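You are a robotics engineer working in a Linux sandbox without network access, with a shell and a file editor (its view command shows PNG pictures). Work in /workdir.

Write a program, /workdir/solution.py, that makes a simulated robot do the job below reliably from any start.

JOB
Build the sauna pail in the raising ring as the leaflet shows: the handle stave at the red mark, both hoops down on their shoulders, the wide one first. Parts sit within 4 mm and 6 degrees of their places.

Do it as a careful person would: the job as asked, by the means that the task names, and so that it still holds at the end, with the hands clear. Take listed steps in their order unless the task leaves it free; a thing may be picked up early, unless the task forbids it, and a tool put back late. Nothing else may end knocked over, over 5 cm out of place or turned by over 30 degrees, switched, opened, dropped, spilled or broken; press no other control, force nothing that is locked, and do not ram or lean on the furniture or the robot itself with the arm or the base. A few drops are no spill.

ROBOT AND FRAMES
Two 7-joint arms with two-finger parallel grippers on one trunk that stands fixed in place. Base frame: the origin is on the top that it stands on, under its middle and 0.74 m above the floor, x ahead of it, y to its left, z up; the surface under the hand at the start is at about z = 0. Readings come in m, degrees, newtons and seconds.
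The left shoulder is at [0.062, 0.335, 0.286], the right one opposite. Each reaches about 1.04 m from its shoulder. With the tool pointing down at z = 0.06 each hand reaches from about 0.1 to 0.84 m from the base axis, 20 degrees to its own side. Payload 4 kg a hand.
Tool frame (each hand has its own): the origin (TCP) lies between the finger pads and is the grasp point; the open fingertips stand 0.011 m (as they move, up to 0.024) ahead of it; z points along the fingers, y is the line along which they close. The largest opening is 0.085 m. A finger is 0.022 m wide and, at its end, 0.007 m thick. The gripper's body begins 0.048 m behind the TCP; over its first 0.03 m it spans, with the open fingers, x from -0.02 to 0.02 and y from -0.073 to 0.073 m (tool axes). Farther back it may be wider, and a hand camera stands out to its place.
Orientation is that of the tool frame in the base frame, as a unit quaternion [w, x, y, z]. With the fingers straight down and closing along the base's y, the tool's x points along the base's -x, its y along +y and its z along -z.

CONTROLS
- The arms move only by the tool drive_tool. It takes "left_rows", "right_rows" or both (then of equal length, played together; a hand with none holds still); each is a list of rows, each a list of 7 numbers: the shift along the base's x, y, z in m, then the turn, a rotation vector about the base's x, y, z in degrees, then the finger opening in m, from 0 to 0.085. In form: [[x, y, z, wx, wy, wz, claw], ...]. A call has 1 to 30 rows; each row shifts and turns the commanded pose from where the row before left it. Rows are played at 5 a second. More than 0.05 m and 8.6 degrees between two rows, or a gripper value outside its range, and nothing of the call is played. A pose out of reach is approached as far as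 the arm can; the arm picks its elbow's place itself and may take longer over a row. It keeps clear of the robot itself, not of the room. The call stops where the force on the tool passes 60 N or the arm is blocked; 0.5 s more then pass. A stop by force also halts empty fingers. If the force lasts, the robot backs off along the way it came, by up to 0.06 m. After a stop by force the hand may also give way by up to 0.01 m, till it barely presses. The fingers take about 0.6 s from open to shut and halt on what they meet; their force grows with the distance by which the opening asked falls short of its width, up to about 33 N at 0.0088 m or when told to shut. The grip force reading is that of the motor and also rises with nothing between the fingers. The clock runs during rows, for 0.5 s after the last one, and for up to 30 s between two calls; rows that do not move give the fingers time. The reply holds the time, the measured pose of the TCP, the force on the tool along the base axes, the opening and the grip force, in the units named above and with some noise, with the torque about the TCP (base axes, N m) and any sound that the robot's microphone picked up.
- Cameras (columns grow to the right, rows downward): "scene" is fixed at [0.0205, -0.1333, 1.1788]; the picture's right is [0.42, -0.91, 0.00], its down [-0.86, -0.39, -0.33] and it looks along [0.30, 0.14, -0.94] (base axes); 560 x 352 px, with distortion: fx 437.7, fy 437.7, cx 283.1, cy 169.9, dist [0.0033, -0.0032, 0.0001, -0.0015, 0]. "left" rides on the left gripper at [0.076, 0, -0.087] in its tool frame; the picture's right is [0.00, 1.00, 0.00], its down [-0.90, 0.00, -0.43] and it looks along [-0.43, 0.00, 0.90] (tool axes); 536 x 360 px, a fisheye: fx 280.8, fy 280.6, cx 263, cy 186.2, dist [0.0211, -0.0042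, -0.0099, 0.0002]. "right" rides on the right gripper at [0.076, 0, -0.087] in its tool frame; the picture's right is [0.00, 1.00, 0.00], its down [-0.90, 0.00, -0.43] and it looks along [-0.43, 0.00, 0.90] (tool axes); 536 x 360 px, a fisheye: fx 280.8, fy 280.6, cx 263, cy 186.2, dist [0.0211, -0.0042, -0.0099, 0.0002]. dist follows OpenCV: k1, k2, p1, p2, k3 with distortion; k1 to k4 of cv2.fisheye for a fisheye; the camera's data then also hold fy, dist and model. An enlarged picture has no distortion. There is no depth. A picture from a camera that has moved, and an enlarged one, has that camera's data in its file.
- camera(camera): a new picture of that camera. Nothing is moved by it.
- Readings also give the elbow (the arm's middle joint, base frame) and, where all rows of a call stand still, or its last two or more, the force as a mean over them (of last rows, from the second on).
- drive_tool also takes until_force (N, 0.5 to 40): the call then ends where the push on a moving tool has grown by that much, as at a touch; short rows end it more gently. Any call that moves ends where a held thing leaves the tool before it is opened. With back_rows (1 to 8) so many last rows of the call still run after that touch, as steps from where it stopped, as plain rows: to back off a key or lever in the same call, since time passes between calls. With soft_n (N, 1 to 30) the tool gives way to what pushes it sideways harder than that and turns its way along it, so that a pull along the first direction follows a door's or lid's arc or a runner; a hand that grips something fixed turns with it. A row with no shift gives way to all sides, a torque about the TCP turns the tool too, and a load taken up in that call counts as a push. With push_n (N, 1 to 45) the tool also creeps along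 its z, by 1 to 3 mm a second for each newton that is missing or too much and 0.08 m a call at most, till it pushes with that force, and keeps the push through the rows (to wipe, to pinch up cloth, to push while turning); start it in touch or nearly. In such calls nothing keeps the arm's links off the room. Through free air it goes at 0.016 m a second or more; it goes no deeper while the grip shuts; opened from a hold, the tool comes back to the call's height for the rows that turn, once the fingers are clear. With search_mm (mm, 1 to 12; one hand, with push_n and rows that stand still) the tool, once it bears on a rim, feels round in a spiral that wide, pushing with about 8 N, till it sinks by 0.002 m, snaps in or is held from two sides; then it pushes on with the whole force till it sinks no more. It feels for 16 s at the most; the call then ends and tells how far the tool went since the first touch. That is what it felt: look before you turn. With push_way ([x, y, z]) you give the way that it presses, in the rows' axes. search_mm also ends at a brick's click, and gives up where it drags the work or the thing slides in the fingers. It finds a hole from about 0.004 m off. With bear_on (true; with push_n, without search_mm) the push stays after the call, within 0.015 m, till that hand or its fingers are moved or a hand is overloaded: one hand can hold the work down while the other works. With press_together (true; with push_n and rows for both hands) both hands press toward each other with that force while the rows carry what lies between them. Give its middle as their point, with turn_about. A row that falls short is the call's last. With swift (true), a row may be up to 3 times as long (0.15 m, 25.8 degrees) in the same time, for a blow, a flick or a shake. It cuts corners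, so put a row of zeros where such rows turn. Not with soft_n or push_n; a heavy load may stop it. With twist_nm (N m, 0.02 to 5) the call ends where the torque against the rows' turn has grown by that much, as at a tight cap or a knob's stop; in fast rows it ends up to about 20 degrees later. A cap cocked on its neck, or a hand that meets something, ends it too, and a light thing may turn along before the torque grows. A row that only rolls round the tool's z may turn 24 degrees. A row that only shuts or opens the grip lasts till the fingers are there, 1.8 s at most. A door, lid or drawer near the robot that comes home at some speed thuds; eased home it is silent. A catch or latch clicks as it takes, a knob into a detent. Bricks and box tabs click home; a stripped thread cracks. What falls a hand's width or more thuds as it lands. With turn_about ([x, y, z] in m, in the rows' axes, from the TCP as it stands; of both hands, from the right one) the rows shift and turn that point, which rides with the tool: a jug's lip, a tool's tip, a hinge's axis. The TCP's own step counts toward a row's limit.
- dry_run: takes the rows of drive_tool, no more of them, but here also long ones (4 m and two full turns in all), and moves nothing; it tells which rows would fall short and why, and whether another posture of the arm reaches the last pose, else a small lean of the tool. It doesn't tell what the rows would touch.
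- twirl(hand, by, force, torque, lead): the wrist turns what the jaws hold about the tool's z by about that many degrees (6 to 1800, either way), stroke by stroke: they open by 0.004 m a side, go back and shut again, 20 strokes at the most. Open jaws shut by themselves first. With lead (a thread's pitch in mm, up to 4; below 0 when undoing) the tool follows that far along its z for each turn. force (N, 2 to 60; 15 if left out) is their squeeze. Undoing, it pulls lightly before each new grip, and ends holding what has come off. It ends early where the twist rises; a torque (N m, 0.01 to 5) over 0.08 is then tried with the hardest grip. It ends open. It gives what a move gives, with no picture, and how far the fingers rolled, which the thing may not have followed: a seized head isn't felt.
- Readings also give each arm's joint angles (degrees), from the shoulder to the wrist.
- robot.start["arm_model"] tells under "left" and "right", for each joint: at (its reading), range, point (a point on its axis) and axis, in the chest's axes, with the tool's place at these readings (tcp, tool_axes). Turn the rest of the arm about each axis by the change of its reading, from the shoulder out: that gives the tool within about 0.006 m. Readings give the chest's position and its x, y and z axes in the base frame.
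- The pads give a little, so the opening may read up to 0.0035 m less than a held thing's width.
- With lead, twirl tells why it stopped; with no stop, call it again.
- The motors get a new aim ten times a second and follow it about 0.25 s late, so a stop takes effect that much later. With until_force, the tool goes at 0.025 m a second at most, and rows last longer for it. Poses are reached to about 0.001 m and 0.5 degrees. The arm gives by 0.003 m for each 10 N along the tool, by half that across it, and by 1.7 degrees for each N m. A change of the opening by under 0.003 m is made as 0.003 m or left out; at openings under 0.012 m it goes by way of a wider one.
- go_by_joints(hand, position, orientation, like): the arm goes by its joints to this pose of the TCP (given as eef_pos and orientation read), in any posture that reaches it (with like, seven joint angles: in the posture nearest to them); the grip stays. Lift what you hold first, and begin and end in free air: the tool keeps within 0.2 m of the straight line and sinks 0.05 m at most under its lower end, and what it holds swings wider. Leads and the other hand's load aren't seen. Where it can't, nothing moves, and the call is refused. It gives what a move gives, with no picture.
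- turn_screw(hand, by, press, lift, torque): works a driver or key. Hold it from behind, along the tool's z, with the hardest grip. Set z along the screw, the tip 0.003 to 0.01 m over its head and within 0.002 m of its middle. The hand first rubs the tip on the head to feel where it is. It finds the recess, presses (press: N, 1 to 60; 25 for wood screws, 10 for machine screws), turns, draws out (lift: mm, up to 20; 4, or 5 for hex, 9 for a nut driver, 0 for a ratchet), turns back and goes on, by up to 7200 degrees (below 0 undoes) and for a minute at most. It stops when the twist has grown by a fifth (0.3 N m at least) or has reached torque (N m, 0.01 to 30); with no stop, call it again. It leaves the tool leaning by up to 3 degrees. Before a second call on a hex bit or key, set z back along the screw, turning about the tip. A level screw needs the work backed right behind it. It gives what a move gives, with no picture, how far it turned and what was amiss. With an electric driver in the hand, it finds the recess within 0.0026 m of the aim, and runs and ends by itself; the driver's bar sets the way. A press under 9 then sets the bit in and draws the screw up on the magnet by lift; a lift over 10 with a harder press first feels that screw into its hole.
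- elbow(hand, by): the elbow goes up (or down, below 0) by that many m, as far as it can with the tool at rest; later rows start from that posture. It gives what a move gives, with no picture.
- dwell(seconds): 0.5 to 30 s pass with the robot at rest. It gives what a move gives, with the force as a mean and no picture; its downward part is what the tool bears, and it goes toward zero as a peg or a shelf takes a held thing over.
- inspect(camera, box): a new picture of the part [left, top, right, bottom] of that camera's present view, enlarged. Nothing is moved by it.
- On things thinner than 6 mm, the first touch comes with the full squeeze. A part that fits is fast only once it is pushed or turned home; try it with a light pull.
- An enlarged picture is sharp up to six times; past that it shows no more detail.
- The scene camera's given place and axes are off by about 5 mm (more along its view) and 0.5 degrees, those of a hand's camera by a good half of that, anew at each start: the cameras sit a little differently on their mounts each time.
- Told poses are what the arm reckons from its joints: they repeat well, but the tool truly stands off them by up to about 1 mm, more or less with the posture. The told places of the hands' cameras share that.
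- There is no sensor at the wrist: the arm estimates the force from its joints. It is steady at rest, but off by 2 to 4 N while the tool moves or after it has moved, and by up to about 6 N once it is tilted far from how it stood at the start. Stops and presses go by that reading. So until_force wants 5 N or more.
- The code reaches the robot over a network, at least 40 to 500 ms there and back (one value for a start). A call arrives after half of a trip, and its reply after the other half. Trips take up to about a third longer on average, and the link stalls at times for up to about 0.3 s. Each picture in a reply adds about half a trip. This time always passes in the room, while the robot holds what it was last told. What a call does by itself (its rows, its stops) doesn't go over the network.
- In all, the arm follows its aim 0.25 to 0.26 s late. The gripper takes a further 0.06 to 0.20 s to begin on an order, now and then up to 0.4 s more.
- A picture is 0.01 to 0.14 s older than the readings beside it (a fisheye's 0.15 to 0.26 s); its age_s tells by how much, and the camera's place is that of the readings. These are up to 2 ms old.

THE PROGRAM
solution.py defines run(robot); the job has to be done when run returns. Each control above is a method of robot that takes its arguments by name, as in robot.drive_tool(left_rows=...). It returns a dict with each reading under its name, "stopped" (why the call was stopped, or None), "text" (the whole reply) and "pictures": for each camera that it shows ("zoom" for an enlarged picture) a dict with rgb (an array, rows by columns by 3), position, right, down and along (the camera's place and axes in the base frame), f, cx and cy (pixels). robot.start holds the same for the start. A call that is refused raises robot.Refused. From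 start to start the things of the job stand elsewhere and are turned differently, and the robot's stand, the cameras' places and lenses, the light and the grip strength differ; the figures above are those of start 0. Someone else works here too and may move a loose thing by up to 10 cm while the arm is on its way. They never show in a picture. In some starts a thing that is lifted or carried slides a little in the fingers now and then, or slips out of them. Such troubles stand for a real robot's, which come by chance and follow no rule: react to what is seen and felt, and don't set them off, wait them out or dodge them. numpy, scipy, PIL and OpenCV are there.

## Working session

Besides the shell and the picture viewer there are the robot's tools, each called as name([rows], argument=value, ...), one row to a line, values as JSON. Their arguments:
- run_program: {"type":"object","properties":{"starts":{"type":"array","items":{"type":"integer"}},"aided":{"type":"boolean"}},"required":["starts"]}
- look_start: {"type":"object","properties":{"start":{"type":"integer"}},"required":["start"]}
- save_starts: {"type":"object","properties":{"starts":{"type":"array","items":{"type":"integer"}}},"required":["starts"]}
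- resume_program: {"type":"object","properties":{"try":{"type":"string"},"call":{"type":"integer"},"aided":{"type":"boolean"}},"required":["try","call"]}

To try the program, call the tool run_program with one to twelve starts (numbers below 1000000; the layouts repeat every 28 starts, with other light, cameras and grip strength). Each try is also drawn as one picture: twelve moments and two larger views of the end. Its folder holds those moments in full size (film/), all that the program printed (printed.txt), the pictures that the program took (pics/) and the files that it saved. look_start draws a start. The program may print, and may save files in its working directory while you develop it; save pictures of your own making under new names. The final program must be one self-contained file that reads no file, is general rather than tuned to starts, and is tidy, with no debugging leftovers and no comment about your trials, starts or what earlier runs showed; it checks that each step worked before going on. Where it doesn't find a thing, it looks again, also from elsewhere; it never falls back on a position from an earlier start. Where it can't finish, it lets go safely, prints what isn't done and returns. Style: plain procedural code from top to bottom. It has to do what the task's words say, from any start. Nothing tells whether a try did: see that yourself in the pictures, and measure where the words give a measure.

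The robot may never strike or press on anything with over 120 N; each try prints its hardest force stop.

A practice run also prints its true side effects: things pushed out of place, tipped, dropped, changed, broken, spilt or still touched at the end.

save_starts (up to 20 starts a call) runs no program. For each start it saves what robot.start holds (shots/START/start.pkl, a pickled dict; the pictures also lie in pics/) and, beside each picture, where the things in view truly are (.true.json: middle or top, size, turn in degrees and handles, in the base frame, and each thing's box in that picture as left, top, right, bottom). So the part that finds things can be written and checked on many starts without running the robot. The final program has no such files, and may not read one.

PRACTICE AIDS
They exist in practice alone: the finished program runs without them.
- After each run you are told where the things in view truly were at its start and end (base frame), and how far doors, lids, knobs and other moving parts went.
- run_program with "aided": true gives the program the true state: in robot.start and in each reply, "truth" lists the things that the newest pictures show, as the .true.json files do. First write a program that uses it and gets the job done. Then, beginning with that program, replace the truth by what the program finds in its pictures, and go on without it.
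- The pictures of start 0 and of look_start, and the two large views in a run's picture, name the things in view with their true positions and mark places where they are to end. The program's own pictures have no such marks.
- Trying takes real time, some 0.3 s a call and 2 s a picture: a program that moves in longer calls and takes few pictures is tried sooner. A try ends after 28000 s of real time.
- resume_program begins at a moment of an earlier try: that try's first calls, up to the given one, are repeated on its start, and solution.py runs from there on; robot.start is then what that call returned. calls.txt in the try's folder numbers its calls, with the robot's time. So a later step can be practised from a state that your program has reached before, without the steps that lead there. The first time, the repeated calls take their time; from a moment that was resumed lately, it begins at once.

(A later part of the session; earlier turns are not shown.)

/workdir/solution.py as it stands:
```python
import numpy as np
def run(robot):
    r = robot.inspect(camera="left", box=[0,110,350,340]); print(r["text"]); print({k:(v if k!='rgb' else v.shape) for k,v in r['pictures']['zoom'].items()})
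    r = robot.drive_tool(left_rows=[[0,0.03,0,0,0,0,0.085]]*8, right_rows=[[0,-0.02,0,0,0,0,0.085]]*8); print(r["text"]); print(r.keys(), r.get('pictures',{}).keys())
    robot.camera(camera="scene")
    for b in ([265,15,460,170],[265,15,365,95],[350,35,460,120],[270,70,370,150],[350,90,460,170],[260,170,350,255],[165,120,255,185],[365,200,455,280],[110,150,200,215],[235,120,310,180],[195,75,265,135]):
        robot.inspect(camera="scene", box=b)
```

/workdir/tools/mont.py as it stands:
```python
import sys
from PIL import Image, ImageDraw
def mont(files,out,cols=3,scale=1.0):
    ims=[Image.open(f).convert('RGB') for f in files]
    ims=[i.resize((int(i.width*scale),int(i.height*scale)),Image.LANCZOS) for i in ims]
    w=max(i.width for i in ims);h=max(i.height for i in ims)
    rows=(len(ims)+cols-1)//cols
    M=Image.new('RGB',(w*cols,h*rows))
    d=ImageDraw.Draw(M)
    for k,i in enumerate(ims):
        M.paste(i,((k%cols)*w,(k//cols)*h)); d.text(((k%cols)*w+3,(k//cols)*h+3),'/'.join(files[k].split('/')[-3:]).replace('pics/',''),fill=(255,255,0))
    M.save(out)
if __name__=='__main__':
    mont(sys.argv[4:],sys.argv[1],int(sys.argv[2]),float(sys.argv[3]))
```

View /workdir/tmp/a.png

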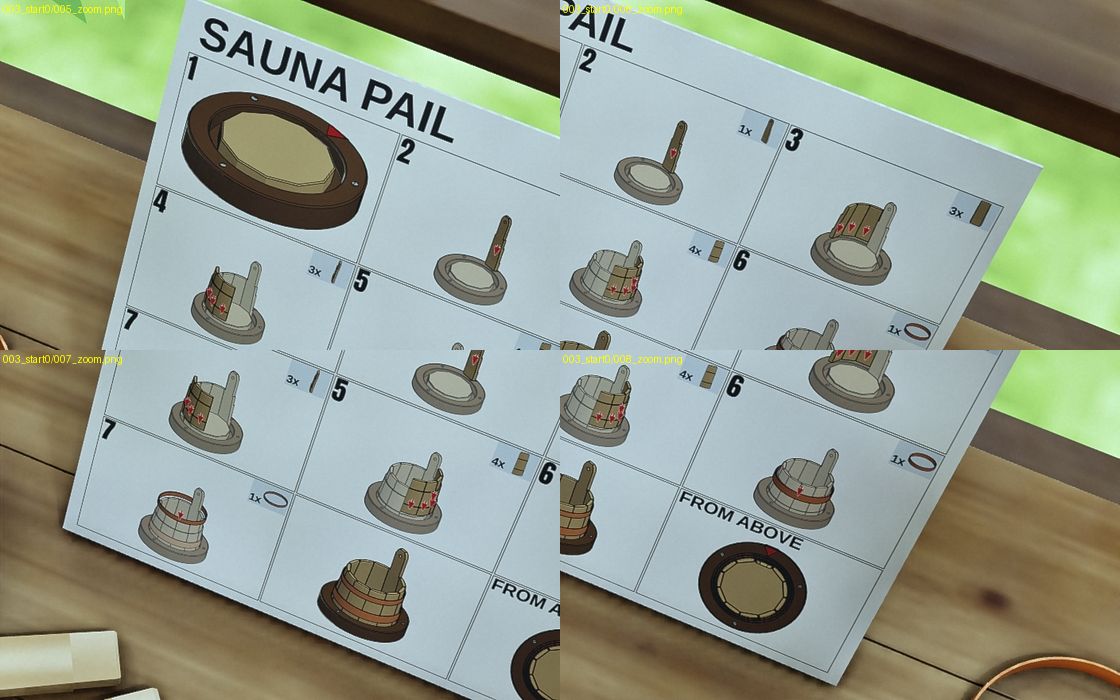

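View /workdir/tmp/b.png

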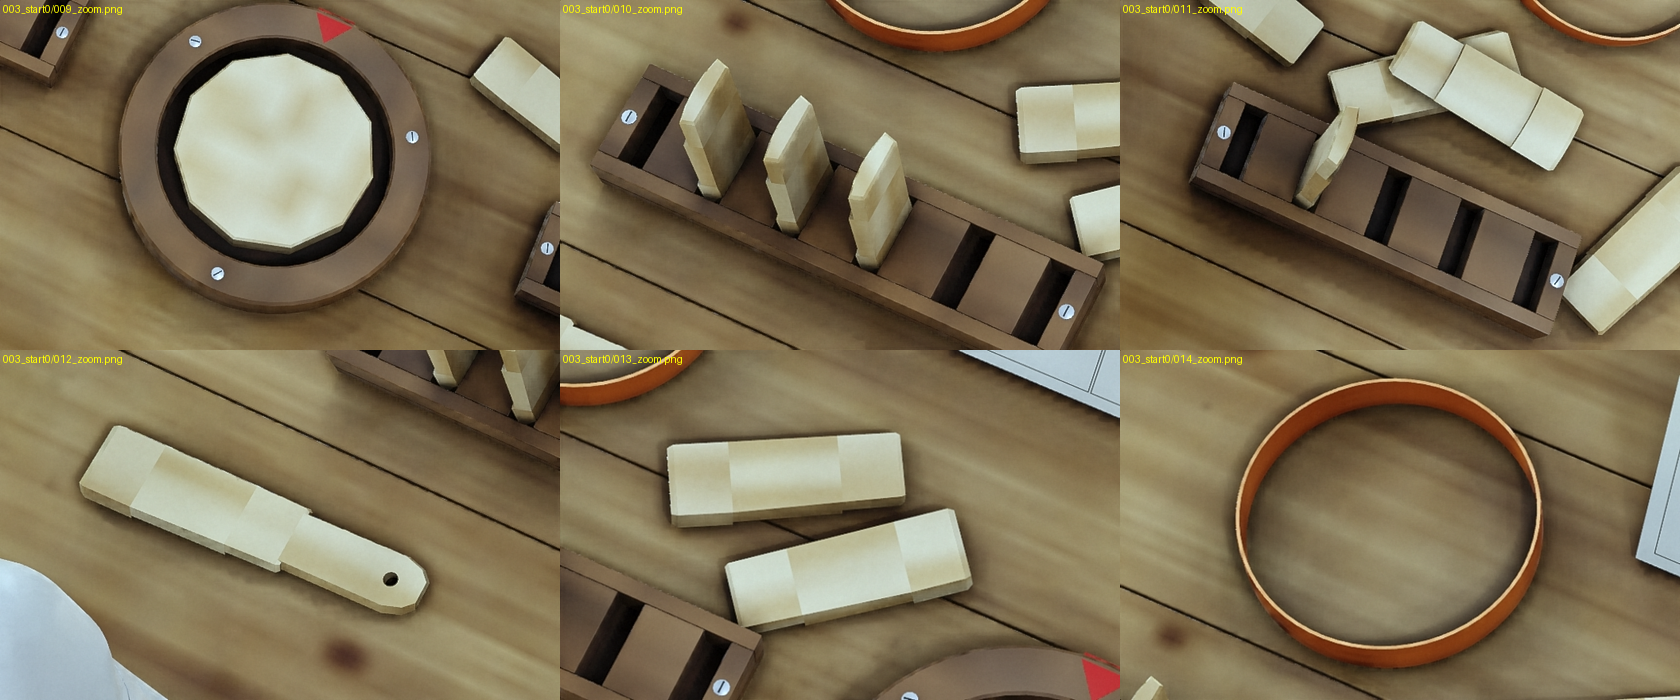

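```bash
cd /workdir; python3 tools/mont.py tmp/a.png 3 1 $(for i in 1 2 3 4 5 6 7 8 9 10 11 12; do echo shots/$i/pics/000_scene.png; done); python3 - <<'EOF'
import json
for s in range(14):
    seen={}
    for c in ['scene','left','right']:
        for t in json.load(open(f'shots/{s}/pics/000_{c}.true.json'))['things']:
            seen[(t['name'],tuple(t['centre']))]=t
    print('start',s,len(seen), json.load(open(f'shots/{s}/pics/000_scene.json'))['position'])
    print('  '+'; '.join(f"{t['name'][0]}{t['name'].split()[-1][0]} {t['centre'][0]:.3f},{t['centre'][1]:.3f},{t['centre'][2]:.3f} y{t['yaw']:.0f} t{t['tilt']}" for t in seen.values()))
    if s<3: print([t['size'] for t in seen.values()])
EOF
```

```text
start 0 14 [0.0205, -0.1333, 1.1788]
  hs 0.209,0.355,0.005 y124 t95; ps 0.335,0.296,0.066 y90 t0; ps 0.335,0.250,0.066 y90 t0; ps 0.335,0.204,0.066 y90 t0; ps 0.453,0.126,0.007 y80 t95; ps 0.420,0.076,0.007 y-11 t95; ps 0.430,-0.219,0.007 y34 t95; ps 0.335,-0.301,0.066 y-90 t0; ps 0.423,-0.349,0.007 y-12 t95; ps 0.427,-0.383,0.019 y-143 t78; ps 0.380,-0.502,0.007 y-66 t95; wh 0.516,0.270,0.011 y8 t0; nh 0.563,-0.423,0.007 y91 t0; ll 0.649,-0.060,0.133 y-90 t0
[[0.021, 0.043, 0.187], [0.019, 0.043, 0.115], [0.019, 0.043, 0.115], [0.019, 0.043, 0.115], [0.019, 0.043, 0.115], [0.019, 0.043, 0.115], [0.019, 0.043, 0.115], [0.019, 0.043, 0.115], [0.019, 0.043, 0.115], [0.019, 0.043, 0.115], [0.019, 0.043, 0.115], [0.157, 0.155, 0.022], [0.147, 0.145, 0.014], [0.42, 0.193, 0.265]]
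start 1 14 [-0.0552, 0.2899, 1.1587]
  hs 0.318,0.658,0.005 y15 t95; ps 0.235,0.546,0.066 y90 t0; ps 0.235,0.500,0.066 y90 t0; ps 0.235,0.454,0.066 y90 t0; ps 0.191,0.406,0.028 y177 t66; ps 0.375,0.218,0.006 y96 t87; ps 0.245,0.055,0.007 y-23 t95; ps 0.323,0.036,0.007 y175 t95; ps 0.324,-0.046,0.007 y-163 t95; ps 0.235,-0.143,0.066 y-90 t0; ps 0.235,-0.189,0.066 y-90 t0; wh 0.388,0.508,0.011 y93 t0; nh 0.441,-0.143,0.007 y162 t0; ll 0.525,0.194,0.133 y-86 t0
[[0.021, 0.043, 0.187], [0.019, 0.043, 0.115], [0.019, 0.043, 0.115], [0.019, 0.043, 0.115], [0.019, 0.043, 0.115], [0.019, 0.043, 0.115], [0.019, 0.043, 0.115], [0.019, 0.043, 0.115], [0.019, 0.043, 0.115], [0.019, 0.043, 0.115], [0.019, 0.043, 0.115], [0.157, 0.155, 0.022], [0.147, 0.145, 0.014], [0.42, 0.193, 0.265]]
start 2 14 [-0.035, 1.1616, 0.4934]
  hs 0.370,0.655,0.005 y60 t95; ps 0.379,0.552,0.027 y0 t64; ps 0.335,0.450,0.066 y90 t0; ps 0.250,0.412,0.007 y17 t95; ps 0.272,0.325,0.007 y123 t95; ps 0.335,0.312,0.066 y90 t0; ps 0.266,-0.004,0.007 y142 t95; ps 0.171,0.008,0.006 y-110 t87; ps 0.263,-0.065,0.013 y-90 t81; ps 0.241,-0.266,0.007 y72 t95; ps 0.141,-0.198,0.007 y0 t95; wh 0.525,0.475,0.011 y101 t0; nh 0.515,-0.229,0.007 y-165 t0; ll 0.602,0.128,0.133 y-88 t0
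[[0.021, 0.043, 0.187], [0.019, 0.043, 0.115], [0.019, 0.043, 0.115], [0.019, 0.043, 0.115], [0.019, 0.043, 0.115], [0.019, 0.043, 0.115], [0.019, 0.043, 0.115], [0.019, 0.043, 0.115], [0.019, 0.043, 0.115], [0.019, 0.043, 0.115], [0.019, 0.043, 0.115], [0.157, 0.155, 0.022], [0.147, 0.145, 0.014], [0.42, 0.193, 0.265]]
start 3 14 [-0.5005, -0.8093, 0.9557]
  hs 0.471,0.385,0.007 y171 t87; ps 0.412,0.258,0.006 y89 t87; ps 0.266,0.229,0.007 y-34 t95; ps 0.335,0.204,0.066 y90 t0; ps 0.451,0.132,0.007 y-75 t95; ps 0.318,0.072,0.007 y132 t95; ps 0.232,-0.235,0.007 y-177 t95; ps 0.335,-0.301,0.066 y-90 t0; ps 0.335,-0.347,0.066 y-90 t0; ps 0.335,-0.393,0.066 y-90 t0; ps 0.151,-0.343,0.007 y42 t95; wh 0.549,0.255,0.011 y-174 t0; nh 0.498,-0.383,0.007 y166 t0; ll 0.649,-0.060,0.133 y-90 t0
start 4 14 [-0.0728, 0.3718, 1.1719]
  hs 0.316,0.587,0.005 y40 t95; ps 0.272,0.483,0.007 y58 t95; ps 0.352,0.425,0.042 y0 t55; ps 0.251,0.378,0.007 y78 t95; ps 0.335,0.358,0.066 y90 t0; ps 0.301,0.281,0.017 y-103 t89; ps 0.225,-0.020,0.007 y179 t95; ps 0.335,-0.101,0.066 y-90 t0; ps 0.335,-0.147,0.066 y-90 t0; ps 0.128,-0.179,0.007 y77 t95; ps 0.342,-0.313,0.007 y-81 t95; wh 0.481,0.440,0.011 y-90 t0; nh 0.530,-0.240,0.007 y-114 t0; ll 0.602,0.126,0.133 y-82 t0
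start 5 14 [-0.12, -0.0267, 1.1304]
  hs 0.299,0.393,0.005 y-156 t95; ps 0.085,0.176,0.006 y4 t87; ps 0.356,0.144,0.006 y-79 t87; ps 0.223,0.168,0.023 y-179 t69; ps 0.191,0.081,0.007 y66 t95; ps 0.246,-0.007,0.034 y98 t56; ps 0.408,-0.233,0.007 y107 t95; ps 0.263,-0.296,0.032 y-147 t86; ps 0.285,-0.397,0.066 y-90 t0; ps 0.228,-0.435,0.007 y-136 t95; ps 0.378,-0.556,0.007 y49 t95; wh 0.451,0.220,0.011 y-113 t0; nh 0.438,-0.418,0.007 y-96 t0; ll 0.599,-0.110,0.133 y-90 t0
start 6 14 [-0.2878, -1.1047, 1.5021]
  hs 0.428,0.215,0.005 y54 t95; ps 0.123,0.176,0.007 y-149 t95; ps 0.335,0.150,0.066 y90 t0; ps 0.335,0.104,0.066 y90 t0; ps 0.294,0.030,0.029 y-2 t69; ps 0.469,0.046,0.007 y65 t95; ps 0.335,-0.313,0.007 y144 t95; ps 0.255,-0.347,0.015 y-141 t78; ps 0.335,-0.447,0.066 y-90 t0; ps 0.256,-0.524,0.007 y34 t95; ps 0.177,-0.566,0.006 y-38 t87; wh 0.535,0.154,0.011 y-94 t0; nh 0.517,-0.492,0.007 y-6 t0; ll 0.639,-0.165,0.133 y-89 t0
start 7 14 [0.0796, -0.1538, 1.1474]
  hs 0.322,0.412,0.005 y120 t95; ps 0.311,0.354,0.032 y179 t86; ps 0.262,0.273,0.007 y111 t95; ps 0.335,0.204,0.066 y90 t0; ps 0.272,0.164,0.007 y-143 t95; ps 0.469,0.010,0.007 y-136 t95; ps 0.421,-0.218,0.007 y-140 t95; ps 0.335,-0.301,0.066 y-90 t0; ps 0.335,-0.347,0.066 y-90 t0; ps 0.265,-0.382,0.007 y-62 t95; ps 0.239,-0.515,0.007 y148 t95; wh 0.548,0.313,0.011 y127 t0; nh 0.518,-0.392,0.007 y-75 t0; ll 0.642,-0.057,0.133 y-91 t0
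start 8 14 [0.0002, -0.0867, 1.1788]
  hs 0.214,0.379,0.005 y75 t95; ps 0.285,0.346,0.066 y90 t0; ps 0.285,0.300,0.066 y90 t0; ps 0.191,0.245,0.007 y88 t95; ps 0.285,0.208,0.066 y90 t0; ps 0.202,0.185,0.007 y-165 t95; ps 0.192,-0.147,0.006 y-52 t87; ps 0.191,-0.262,0.007 y157 t95; ps 0.203,-0.269,0.017 y-67 t82; ps 0.187,-0.382,0.007 y-14 t95; ps 0.428,-0.464,0.007 y172 t95; wh 0.448,0.329,0.011 y-89 t0; nh 0.404,-0.259,0.007 y-96 t0; ll 0.599,-0.010,0.133 y-90 t0
start 9 14 [-0.2896, -1.2455, 1.3236]
  hs 0.214,0.315,0.005 y112 t95; ps 0.335,0.296,0.066 y90 t0; ps 0.411,0.327,0.006 y-107 t87; ps 0.335,0.204,0.066 y90 t0; ps 0.389,0.182,0.058 y143 t0; ps 0.312,0.069,0.006 y-3 t87; ps 0.158,-0.133,0.007 y-93 t95; ps 0.255,-0.281,0.007 y62 t95; ps 0.335,-0.347,0.066 y-90 t0; ps 0.239,-0.367,0.007 y17 t95; ps 0.223,-0.506,0.007 y-132 t95; wh 0.536,0.300,0.011 y17 t0; nh 0.496,-0.355,0.007 y-92 t0; ll 0.566,-0.044,0.133 y-87 t0
start 10 14 [0.0594, 0.0116, 1.2025]
  hs 0.177,0.381,0.005 y40 t95; ps 0.335,0.396,0.066 y90 t0; ps 0.335,0.350,0.066 y90 t0; ps 0.254,0.254,0.020 y172 t72; ps 0.287,0.184,0.023 y130 t69; ps 0.205,0.189,0.006 y-60 t87; ps 0.455,-0.114,0.007 y93 t95; ps 0.266,-0.226,0.007 y83 t95; ps 0.335,-0.247,0.066 y-90 t0; ps 0.335,-0.293,0.066 y-90 t0; ps 0.224,-0.334,0.007 y-126 t95; wh 0.510,0.363,0.011 y-105 t0; nh 0.495,-0.343,0.007 y-34 t0; ll 0.638,0.032,0.133 y-88 t0
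start 11 14 [-0.0651, 0.0485, 1.2017]
  hs 0.282,0.370,0.005 y21 t95; ps 0.335,0.296,0.066 y90 t0; ps 0.335,0.250,0.066 y90 t0; ps 0.228,0.157,0.006 y35 t87; ps 0.430,0.134,0.007 y-25 t95; ps 0.419,0.072,0.007 y162 t95; ps 0.447,-0.174,0.007 y13 t95; ps 0.335,-0.301,0.066 y-90 t0; ps 0.335,-0.347,0.066 y-90 t0; ps 0.167,-0.317,0.007 y-113 t95; ps 0.335,-0.439,0.066 y-90 t0; wh 0.476,0.314,0.011 y-168 t0; nh 0.538,-0.427,0.007 y-106 t0; ll 0.623,-0.057,0.133 y-92 t0
start 12 14 [-0.0006, 0.1397, 1.172]
  hs 0.387,0.638,0.005 y-165 t95; ps 0.361,0.568,0.030 y88 t63; ps 0.165,0.432,0.006 y-90 t87; ps 0.208,0.286,0.006 y176 t87; ps 0.335,0.358,0.066 y90 t0; ps 0.471,0.282,0.007 y26 t95; ps 0.270,-0.007,0.007 y-13 t95; ps 0.282,-0.135,0.025 y175 t70; ps 0.117,-0.124,0.007 y-91 t95; ps 0.335,-0.193,0.066 y-90 t0; ps 0.200,-0.298,0.006 y38 t87; wh 0.526,0.462,0.011 y-79 t0; nh 0.517,-0.185,0.007 y-86 t0; ll 0.649,0.140,0.133 y-90 t0
start 13 14 [-0.0318, 0.2732, 1.1147]
  hs 0.239,0.559,0.033 y176 t86; ps 0.028,0.483,0.007 y45 t95; ps 0.235,0.500,0.066 y90 t0; ps 0.235,0.454,0.066 y90 t0; ps 0.141,0.440,0.007 y178 t95; ps 0.208,0.317,0.006 y-173 t87; ps 0.308,0.016,0.007 y-86 t95; ps 0.095,-0.057,0.007 y140 t95; ps 0.235,-0.097,0.066 y-90 t0; ps 0.168,-0.163,0.007 y-125 t95; ps 0.359,-0.207,0.006 y-176 t87; wh 0.374,0.537,0.011 y-82 t0; nh 0.380,-0.110,0.007 y-90 t0; ll 0.549,0.190,0.133 y-90 t0
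```

View /workdir/tmp/a.png

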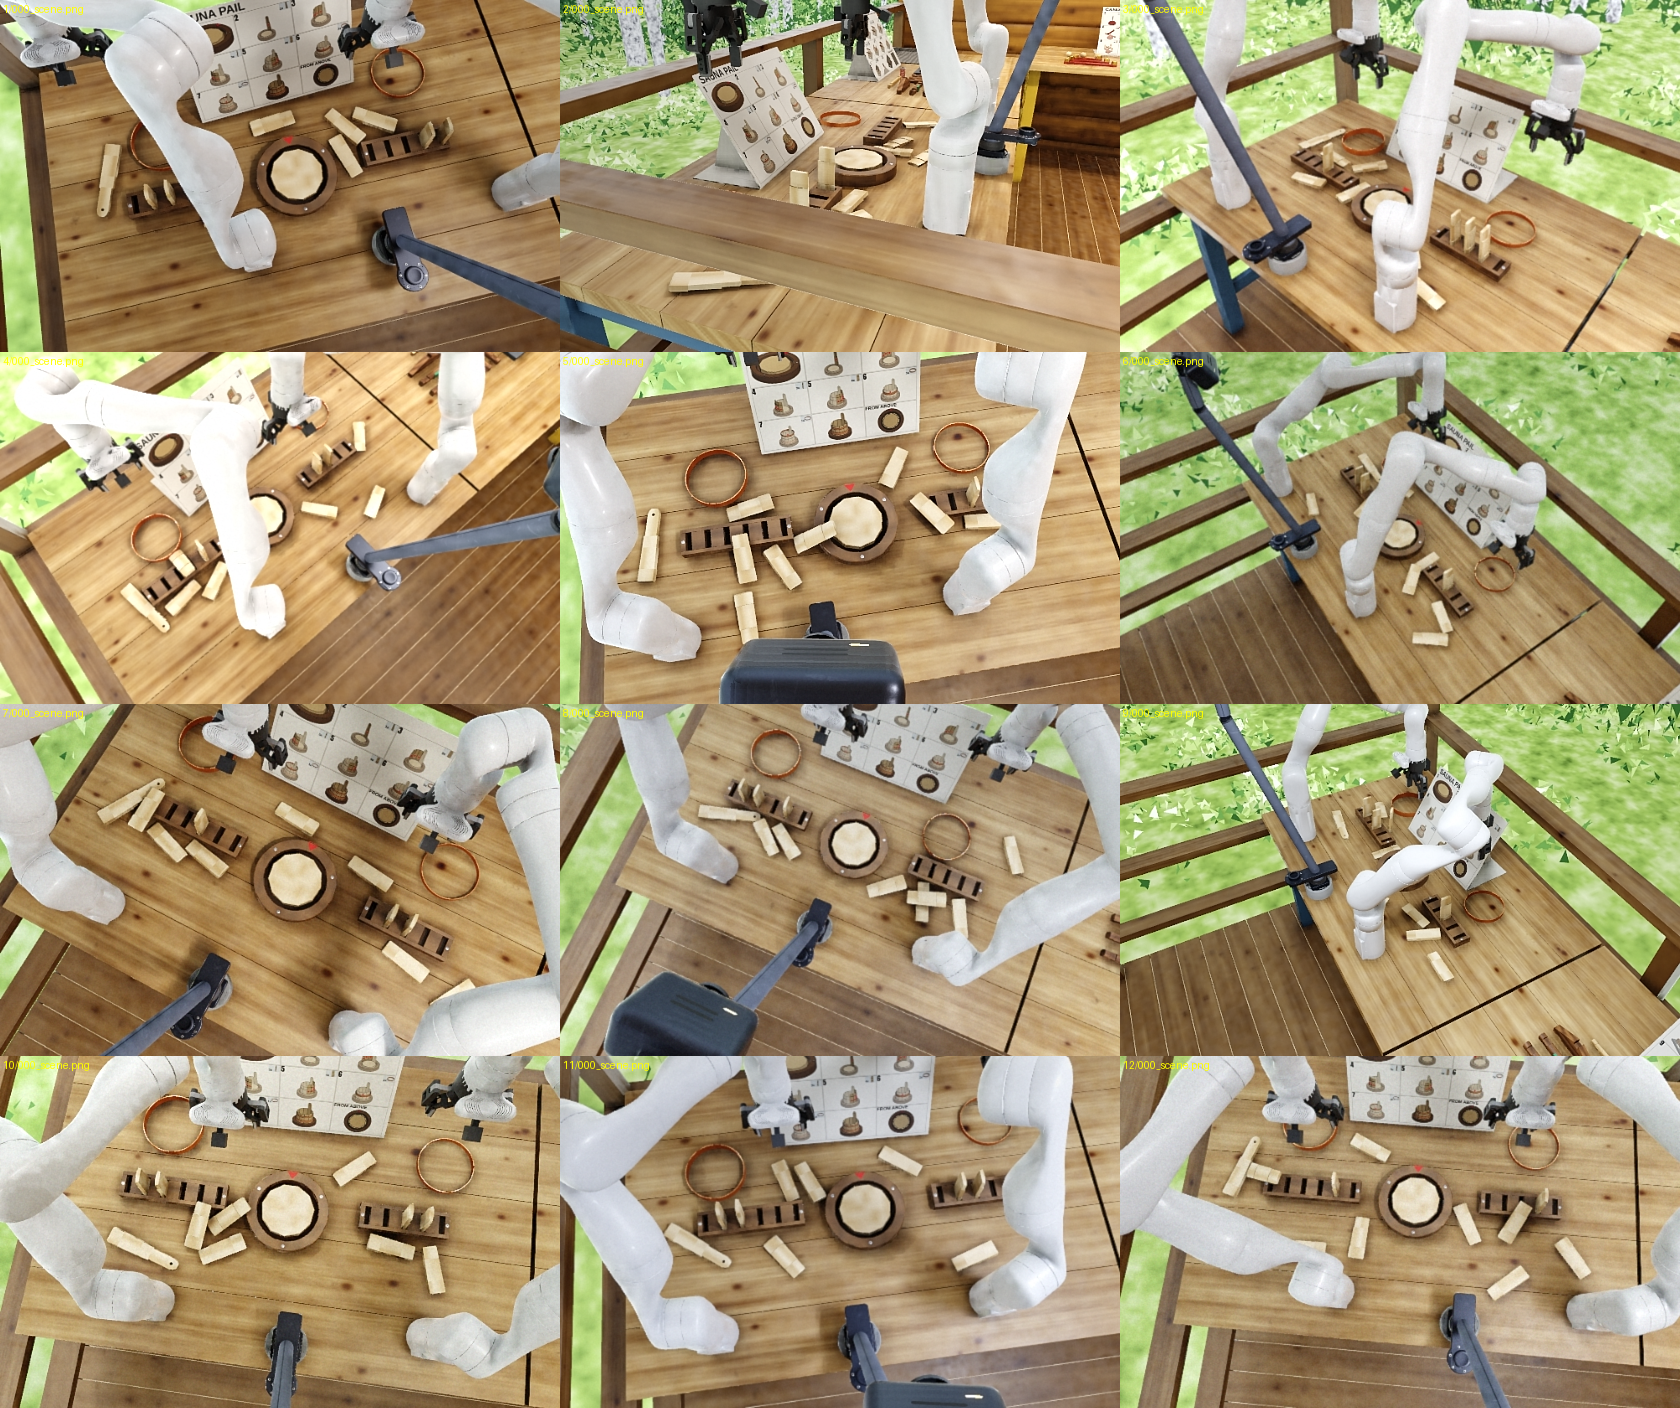

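```bash
cd /workdir
cat > devlib.py <<'EOF'
import numpy as np, cv2, pickle
from scipy.spatial.transform import Rotation as Rot
def unit(v):
    v=np.asarray(v,float); return v/np.linalg.norm(v)
def pose(r,h):
    q=r[h+'_orientation']; return np.array(r[h+'_eef_pos']), Rot.from_quat([q[1],q[2],q[3],q[0]]).as_matrix()
def frame(z,x):
    z=unit(z); x=unit(np.array(x,float)-z*np.dot(z,x)); return np.c_[x,np.cross(z,x),z]
class D:
    def __init__(s,robot):
        s.robot=robot; s.r=robot.start; s.claw={'left':0.085,'right':0.085}; s.log=[]
    def go(s,h,p,R,claw=None,step=0.04,rs=8.0,**kw):
        if claw is not None: s.claw[h]=claw
        p0,R0=pose(s.r,h)
        d=np.array(p)-p0; w=Rot.from_matrix(R@R0.T).as_rotvec(degrees=True)
        n=int(max(1,np.ceil(np.linalg.norm(d)/step),np.ceil(np.linalg.norm(w)/rs)))
        rows=[list(d/n)+list(w/n)+[s.claw[h]]]*n
        for i in range(0,n,30):
            s.r=s.robot.drive_tool(**{h+'_rows':rows[i:i+30]},**kw)
            if s.r['stopped']: print('STOP',s.r['stopped']); break
        p1,R1=pose(s.r,h)
        print(h,'go err mm',np.round((p1-p)*1000,1),'deg',round(np.degrees(Rot.from_matrix(R@R1.T).magnitude()),2),s.r[h+'_joint angles'],s.r[h+'_contact_force'],s.r[h+'_grip_width'],s.r[h+'_finger_force'],'t',s.r['clock'])
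    def joints(s,h,p,R,like=None):
        q=Rot.from_matrix(R).as_quat(); kw={} if like is None else {'like':list(like)}
        s.r=s.robot.go_by_joints(hand=h,position=[float(x) for x in p],orientation=[float(q[3]),float(q[0]),float(q[1]),float(q[2])],**kw)
        p1,R1=pose(s.r,h)
        print(h,'joints err mm',np.round((p1-p)*1000,1),'deg',round(np.degrees(Rot.from_matrix(R@R1.T).magnitude()),2),s.r[h+'_joint angles'],'t',s.r['clock'],s.r['stopped'])
    def grip(s,h,claw):
        s.claw[h]=claw; s.r=s.robot.drive_tool(**{h+'_rows':[[0,0,0,0,0,0,claw]]*2}); print(h,'grip',s.r[h+'_grip_width'],s.r[h+'_finger_force'],s.r[h+'_contact_force'])
    def campose(s,target,dist,along,xdir):
        # tool pose so that the camera looks along `along` at target
        Rc=frame(along,xdir)
        a=np.arctan2(0.43,0.903); Ry=Rot.from_euler('y',a).as_matrix()
        R=Rc@Ry
        c=np.array(target)-unit(along)*dist
        return c-R@np.array([0.076,0,-0.087]),R
    def snap(s,h,target,half,tag=''):
        p,R=pose(s.r,h); c=R.T@(np.array(target)-p)-np.array([0.076,0,-0.087])
        v=np.array([c[1],-0.903*c[0]-0.43*c[2],-0.43*c[0]+0.903*c[2]])
        th=np.arctan2(np.hypot(v[0],v[1]),v[2]); uv=np.array([263,186])+281*th*v[:2]/max(1e-9,np.hypot(v[0],v[1]))
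        b=281*half/np.linalg.norm(v)
        box=[max(0,uv[0]-b),max(0,uv[1]-b),min(536,uv[0]+b),min(360,uv[1]+b)]
        r=s.robot.inspect(camera=h,box=[int(x) for x in box]); print('snap',tag,[int(x) for x in box],r['text'][:200])
        s.log.append(dict(tag=tag,hand=h,pic=r['pictures']['zoom'],state={k:v for k,v in s.r.items() if k not in('pictures',)},truth=r.get('truth')))
    def full(s,h,tag=''):
        r=s.robot.camera(camera=h)
        s.log.append(dict(tag=tag,hand=h,pic=r['pictures'][h],state={k:v for k,v in s.r.items() if k not in('pictures',)},truth=r.get('truth')))
    def save(s,n='log.pkl'):
        pickle.dump(s.log,open(n,'wb'))
EOF
cat > tools/mk.sh <<'EOF'
#!/bin/bash
cat /workdir/devlib.py > /workdir/solution.py; cat >> /workdir/solution.py
EOF
chmod +x tools/mk.sh; tools/mk.sh <<'EOF'
def run(robot):
    d=D(robot)
    print(robot.start.get('truth'))
    Rd=frame([0,0,-1],[-1,0,0])
    d.go('left',[0.45,0.35,0.35],Rd)
    C=np.array([0.32,-0.06,0.03])
    for al,xd in [([0,0,-1],[-1,0,0]),([0.5,0,-1],[-1,0,0]),([0,0.7,-1],[0,-1,0]),([-0.4,0.4,-1],[-1,-1,0])]:
        p,R=d.campose(C,0.26,al,xd)
        d.go('right',p,R)
        d.snap('right',C,0.12,'ring')
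        d.snap('right',C+[0.07,0,0],0.04,'ringmark')
    d.full('right')
    # rack stave
    S=np.array([0.335,-0.301,0.066])
    p,R=d.campose(S,0.26,[0,0,-1],[-1,0,0]); d.go('right',p+[0,0,0.05],R); d.go('right',p,R)
    d.snap('right',S,0.04,'stave top'); d.snap('right',[0.335,-0.36,0.03],0.13,'rack')
    d.go('right',S+[0,0,0.13],Rd,0.035)
    d.full('right')
    d.go('right',S+[0,0,0.045],Rd,0.035,step=0.02)
    d.grip('right',0.0)
    d.full('right')
    d.go('right',S+[0,0,0.2],Rd,step=0.02)
    d.full('right')
    H=np.array([0.36,-0.1,0.33])
    d.go('right',H,Rd)
    d.snap('right',H-[0,0,0.045],0.07,'own')
    p,R=d.campose(H-[0,0,0.045],0.28,[0,-1,0],[0,0,1])
    d.go('left',p,R)
    for a in (0,45,90,135,180):
        d.go('right',H,Rot.from_euler('z',a,degrees=True).as_matrix()@Rd)
        d.snap('left',H-[0,0,0.045],0.065,'held%d'%a)
        if a in(0,90,180): d.snap('left',H+[0,0,0.06],0.17,'gripper%d'%a)
    d.save()
EOF
```

```text
(no output)
```

run_program(starts=[0], aided=true)

```text
start 0: the program ran to its end; ended at 47 s after 41 calls; force stops 0; side effects: stave is still touched; picture: runs/004_start0/film.png
truly, at the start (base frame, m): handle stave middle [0.209, 0.355, 0.005], turned 124.0 degrees; pail stave middle [0.335, 0.296, 0.066], turned 90.0 degrees; pail stave middle [0.335, 0.25, 0.066], turned 90.0 degrees; pail stave middle [0.335, 0.204, 0.066], turned 90.0 degrees; pail stave middle [0.453, 0.126, 0.007], turned 80.0 degrees; pail stave middle [0.42, 0.076, 0.007], turned -11.0 degrees; pail stave middle [0.43, -0.219, 0.007], turned 34.0 degrees; pail stave middle [0.335, -0.301, 0.066], turned -90.0 degrees; pail stave middle [0.423, -0.349, 0.007], turned -12.0 degrees; pail stave middle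 [0.427, -0.383, 0.019], turned -143.0 degrees; pail stave middle [0.38, -0.502, 0.007], turned -66.0 degrees; wide hoop middle [0.516, 0.27, 0.011], turned 8.0 degrees; narrow hoop middle [0.563, -0.423, 0.007], turned 91.0 degrees; leaflet middle [0.649, -0.06, 0.133], turned -90.0 degrees
truly, at the end (base frame, m): handle stave middle [0.209, 0.355, 0.005], turned 124.0 degrees; pail stave middle [0.335, 0.296, 0.066], turned 90.0 degrees; pail stave middle [0.335, 0.25, 0.066], turned 90.0 degrees; pail stave middle [0.335, 0.204, 0.066], turned 90.0 degrees; pail stave middle [0.453, 0.126, 0.007], turned 80.0 degrees; pail stave middle [0.42, 0.076, 0.007], turned -11.0 degrees; pail stave middle [0.43, -0.219, 0.007], turned 34.0 degrees; pail stave middle [0.358, -0.1, 0.284], turned 9.0 degrees; pail stave middle [0.423, -0.349, 0.007], turned -12.0 degrees; pail stave middle [0.427, -0.383, 0.019], turned -143.0 degrees; pail stave middle [0.38, -0.502, 0.007], turned -66.0 degrees; wide hoop middle [0.516, 0.27, 0.011], turned 8.0 degrees; narrow hoop middle [0.563, -0.423, 0.007], turned 91.0 degrees; leaflet middle [0.649, -0.06, 0.133], turned -90.0 degrees
6 [-39.4, 45.4, -80.2, 92.0, 27.3, 99.6, 134.6] [0.8, -1.1, -0.4] 0.0853 0.1 t 17.9
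right go err mm [ 0.3  0.1 -0.5] deg 0.25 [-38.2, 49.2, -77.1, 96.7, 30.8, 93.4, 133.4] [-1.9, -3.4, -2.3] 0.0853 0.0 t 19.1
snap stave top [219, 142, 306, 229] 6.06 times; it has an f, cx and cy of its own
snap rack [86, 65, 329, 307] 1.79 times; it has an f, cx and cy of its own
right go err mm [-0.1 -0.2 -0.2] deg 0.36 [-58.9, 34.5, -93.4, 123.6, 39.0, 64.5, 125.6] [-0.1, -1.6, -0.5] 0.0356 0.0 t 21.5
right go err mm [-0.3  0.4 -0.2] deg 0.32 [-46.2, 39.8, -76.0, 131.6, 52.6, 51.3, 114.6] [-0.4, -2.1, -0.8] 0.0356 0.1 t 23.7
right grip 0.0124 33.1 [0.6, -3.6, 0.0]
right go err mm [ 0.7  0.8 -0.3] deg 0.26 [-65.6, 32.5, -103.8, 114.3, 32.2, 76.6, 131.0] [0.3, 0.8, -1.4] 0.0119 32.8 t 28.1
right go err mm [-0.5  0.4 -0.1] deg 0.16 [-15.0, 27.2, -79.7, 90.2, 26.7, 85.2, 114.1] [0.1, -0.8, -2.4] 0.0119 32.9 t 30.5
snap own [133, 80, 391, 337] 1.74 times; it has an f, cx and cy of its own
STOP stopped in row 17 (left hand): the arm was blocked (upper arm on something outside); the commanded pose is now the measured one
left go err mm [ 3.2  5.4 12.3] deg 7.48 [-42.3, 82.6, -49.7, 123.6, -60.5, 58.2, 175.2] [7.6, -0.7, 1.0] 0.0853 0.0 t 36.0
right go err mm [-0.3  0.9 -0.1] deg 0.23 [-15.1, 27.2, -79.8, 90.2, 26.7, 85.0, 114.1] [0.5, -0.1, -1.8] 0.0119 32.8 t 37.0
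snap held0 [190, 118, 319, 247] 4.00 times; it has an f, cx and cy of its own
snap gripper0 [84, 0, 409, 243] 1.21 times; it has an f, cx and cy of its own
right go err mm [ 0.  -0.5  0.3] deg 0.33 [-15.5, 35.8, -92.0, 90.3, 36.1, 91.0, 148.8] [0.2, -0.9, -0.2] 0.0119 32.1 t 40.0
snap held45 [190, 118, 319, 247] 4.00 times; it has an f, cx and cy of its own
right go err mm [-0.2 -0.1 -0.1] deg 0.2 [-9.1, 53.7, -112.2, 90.3, 51.4, 107.5, 175.4] [0.3, 0.8, -0.5] 0.0119 32.7 t 42.4
snap held90 [190, 118, 319, 247] 4.00 times; it has an f, cx and cy of its own
snap gripper90 [84, 0, 409, 243] 1.21 times; it has an f, cx and cy of its own
right go err mm [-0.9  0.2 -0.5] deg 36.4 [-3.5, 61.7, -121.8, 90.5, 57.5, 117.5, 175.2] [0.9, -1.9, 0.0] 0.0119 32.6 t 44.5
snap held135 [190, 118, 319, 247] 4.00 times; it has an f, cx and cy of its own
right go err mm [-1.7  0.  -0.3] deg 80.92 [-3.5, 61.8, -121.9, 90.7, 57.4, 117.5, 175.5] [1.1, -0.6, -0.2] 0.0119 33.2 t 45.8
snap held180 [190, 118, 319, 247] 4.00 times; it has an f, cx and cy of its own
snap gripper180 [84, 0, 409, 243] 1.21 times; it has an f, cx and cy of its own
```

```bash
cd /workdir; R=runs/004_start0; ls $R $R/pics | grep -v json | tr '\n' ' '; sed -n 2,20p $R/printed.txt | cut -c1-220; P=$R/pics; python3 tools/mont.py tmp/a.png 3 1 $(ls $P/*zoom.png | head -9)
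```

```text
runs/004_start0: calls.txt film film.png log.pkl pics printed.txt solution.py  runs/004_start0/pics: 000_left.png 000_right.png 000_scene.png 003_zoom.png 005_zoom.png 007_zoom.png 008_zoom.png 011_zoom.png 012_zoom.png 014_zoom.png 015_zoom.png 016_right.png 020_zoom.png 021_zoom.png 023_right.png 027_right.png 029_right.png 032_zoom.png 036_zoom.png 037_zoom.png 039_zoom.png 042_zoom.png 043_zoom.png 045_zoom.png 047_zoom.png 048_zoom.png left go err mm [-0.1 -0.4  0.5] deg 0.11 [-29.2, 13.4, -33.6, 85.5, 7.3, 83.3, 175.5] [1.0, -0.4, -1.0] 0.0853 0.0 t 2.4
right go err mm [-0.4  0.2 -0.1] deg 0.17 [-0.1, 50.6, -62.1, 87.1, 22.4, 81.3, 116.9] [-0.9, -0.3, -0.8] 0.0853 0.0 t 5.0
snap ring [133, 56, 392, 316] 1.77 times; it has an f, cx and cy of its own
snap ringmark [221, 218, 304, 301] 5.93 times; it has an f, cx and cy of its own
right go err mm [ 0.3 -1.   0.5] deg 0.38 [5.0, 27.4, -62.9, 115.0, 31.3, 55.1, 96.2] [0.5, -0.9, 0.2] 0.0853 0.1 t 7.3
snap ring [133, 55, 392, 314] 1.78 times; it has an f, cx and cy of its own
snap ringmark [225, 206, 300, 282] 6.68 times; it has an f, cx and cy of its own
right go err mm [-0.1  1.3  0.4] deg 0.12 [-23.2, 54.0, -98.0, 122.1, 56.4, 68.1, 172.0] [1.5, -0.6, -0.5] 0.0853 0.0 t 11.3
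snap ring [132, 54, 392, 314] 1.77 times; it has an f, cx and cy of its own
snap ringmark [146, 143, 230, 226] 5.85 times; it has an f, cx and cy of its own
right go err mm [ 0.  -0.2  0.4] deg 0.34 [-5.4, 73.0, -80.9, 72.9, 35.6, 101.8, 163.7] [-0.5, -2.4, -1.0] 0.0853 0.1 t 14.5
snap ring [133, 57, 392, 316] 1.78 times; it has an f, cx and cy of its own
snap ringmark [167, 198, 258, 290] 5.30 times; it has an f, cx and cy of its own
right go err mm [-1.1 -0.2  0. ] deg 0.06 [-39.4, 45.4, -80.2, 92.0, 27.3, 99.6, 134.6] [0.8, -1.1, -0.4] 0.0853 0.1 t 17.9
right go err mm [ 0.3  0.1 -0.5] deg 0.25 [-38.2, 49.2, -77.1, 96.7, 30.8, 93.4, 133.4] [-1.9, -3.4, -2.3] 0.0853 0.0 t 19.1
snap stave top [219, 142, 306, 229] 6.06 times; it has an f, cx and cy of its own
snap rack [86, 65, 329, 307] 1.79 times; it has an f, cx and cy of its own
right go err mm [-0.1 -0.2 -0.2] deg 0.36 [-58.9, 34.5, -93.4, 123.6, 39.0, 64.5, 125.6] [-0.1, -1.6, -0.5] 0.0356 0.0 t 21.5
right go err mm [-0.3  0.4 -0.2] deg 0.32 [-46.2, 39.8, -76.0, 131.6, 52.6, 51.3, 114.6] [-0.4, -2.1, -0.8] 0.0356 0.1 t 23.7
```

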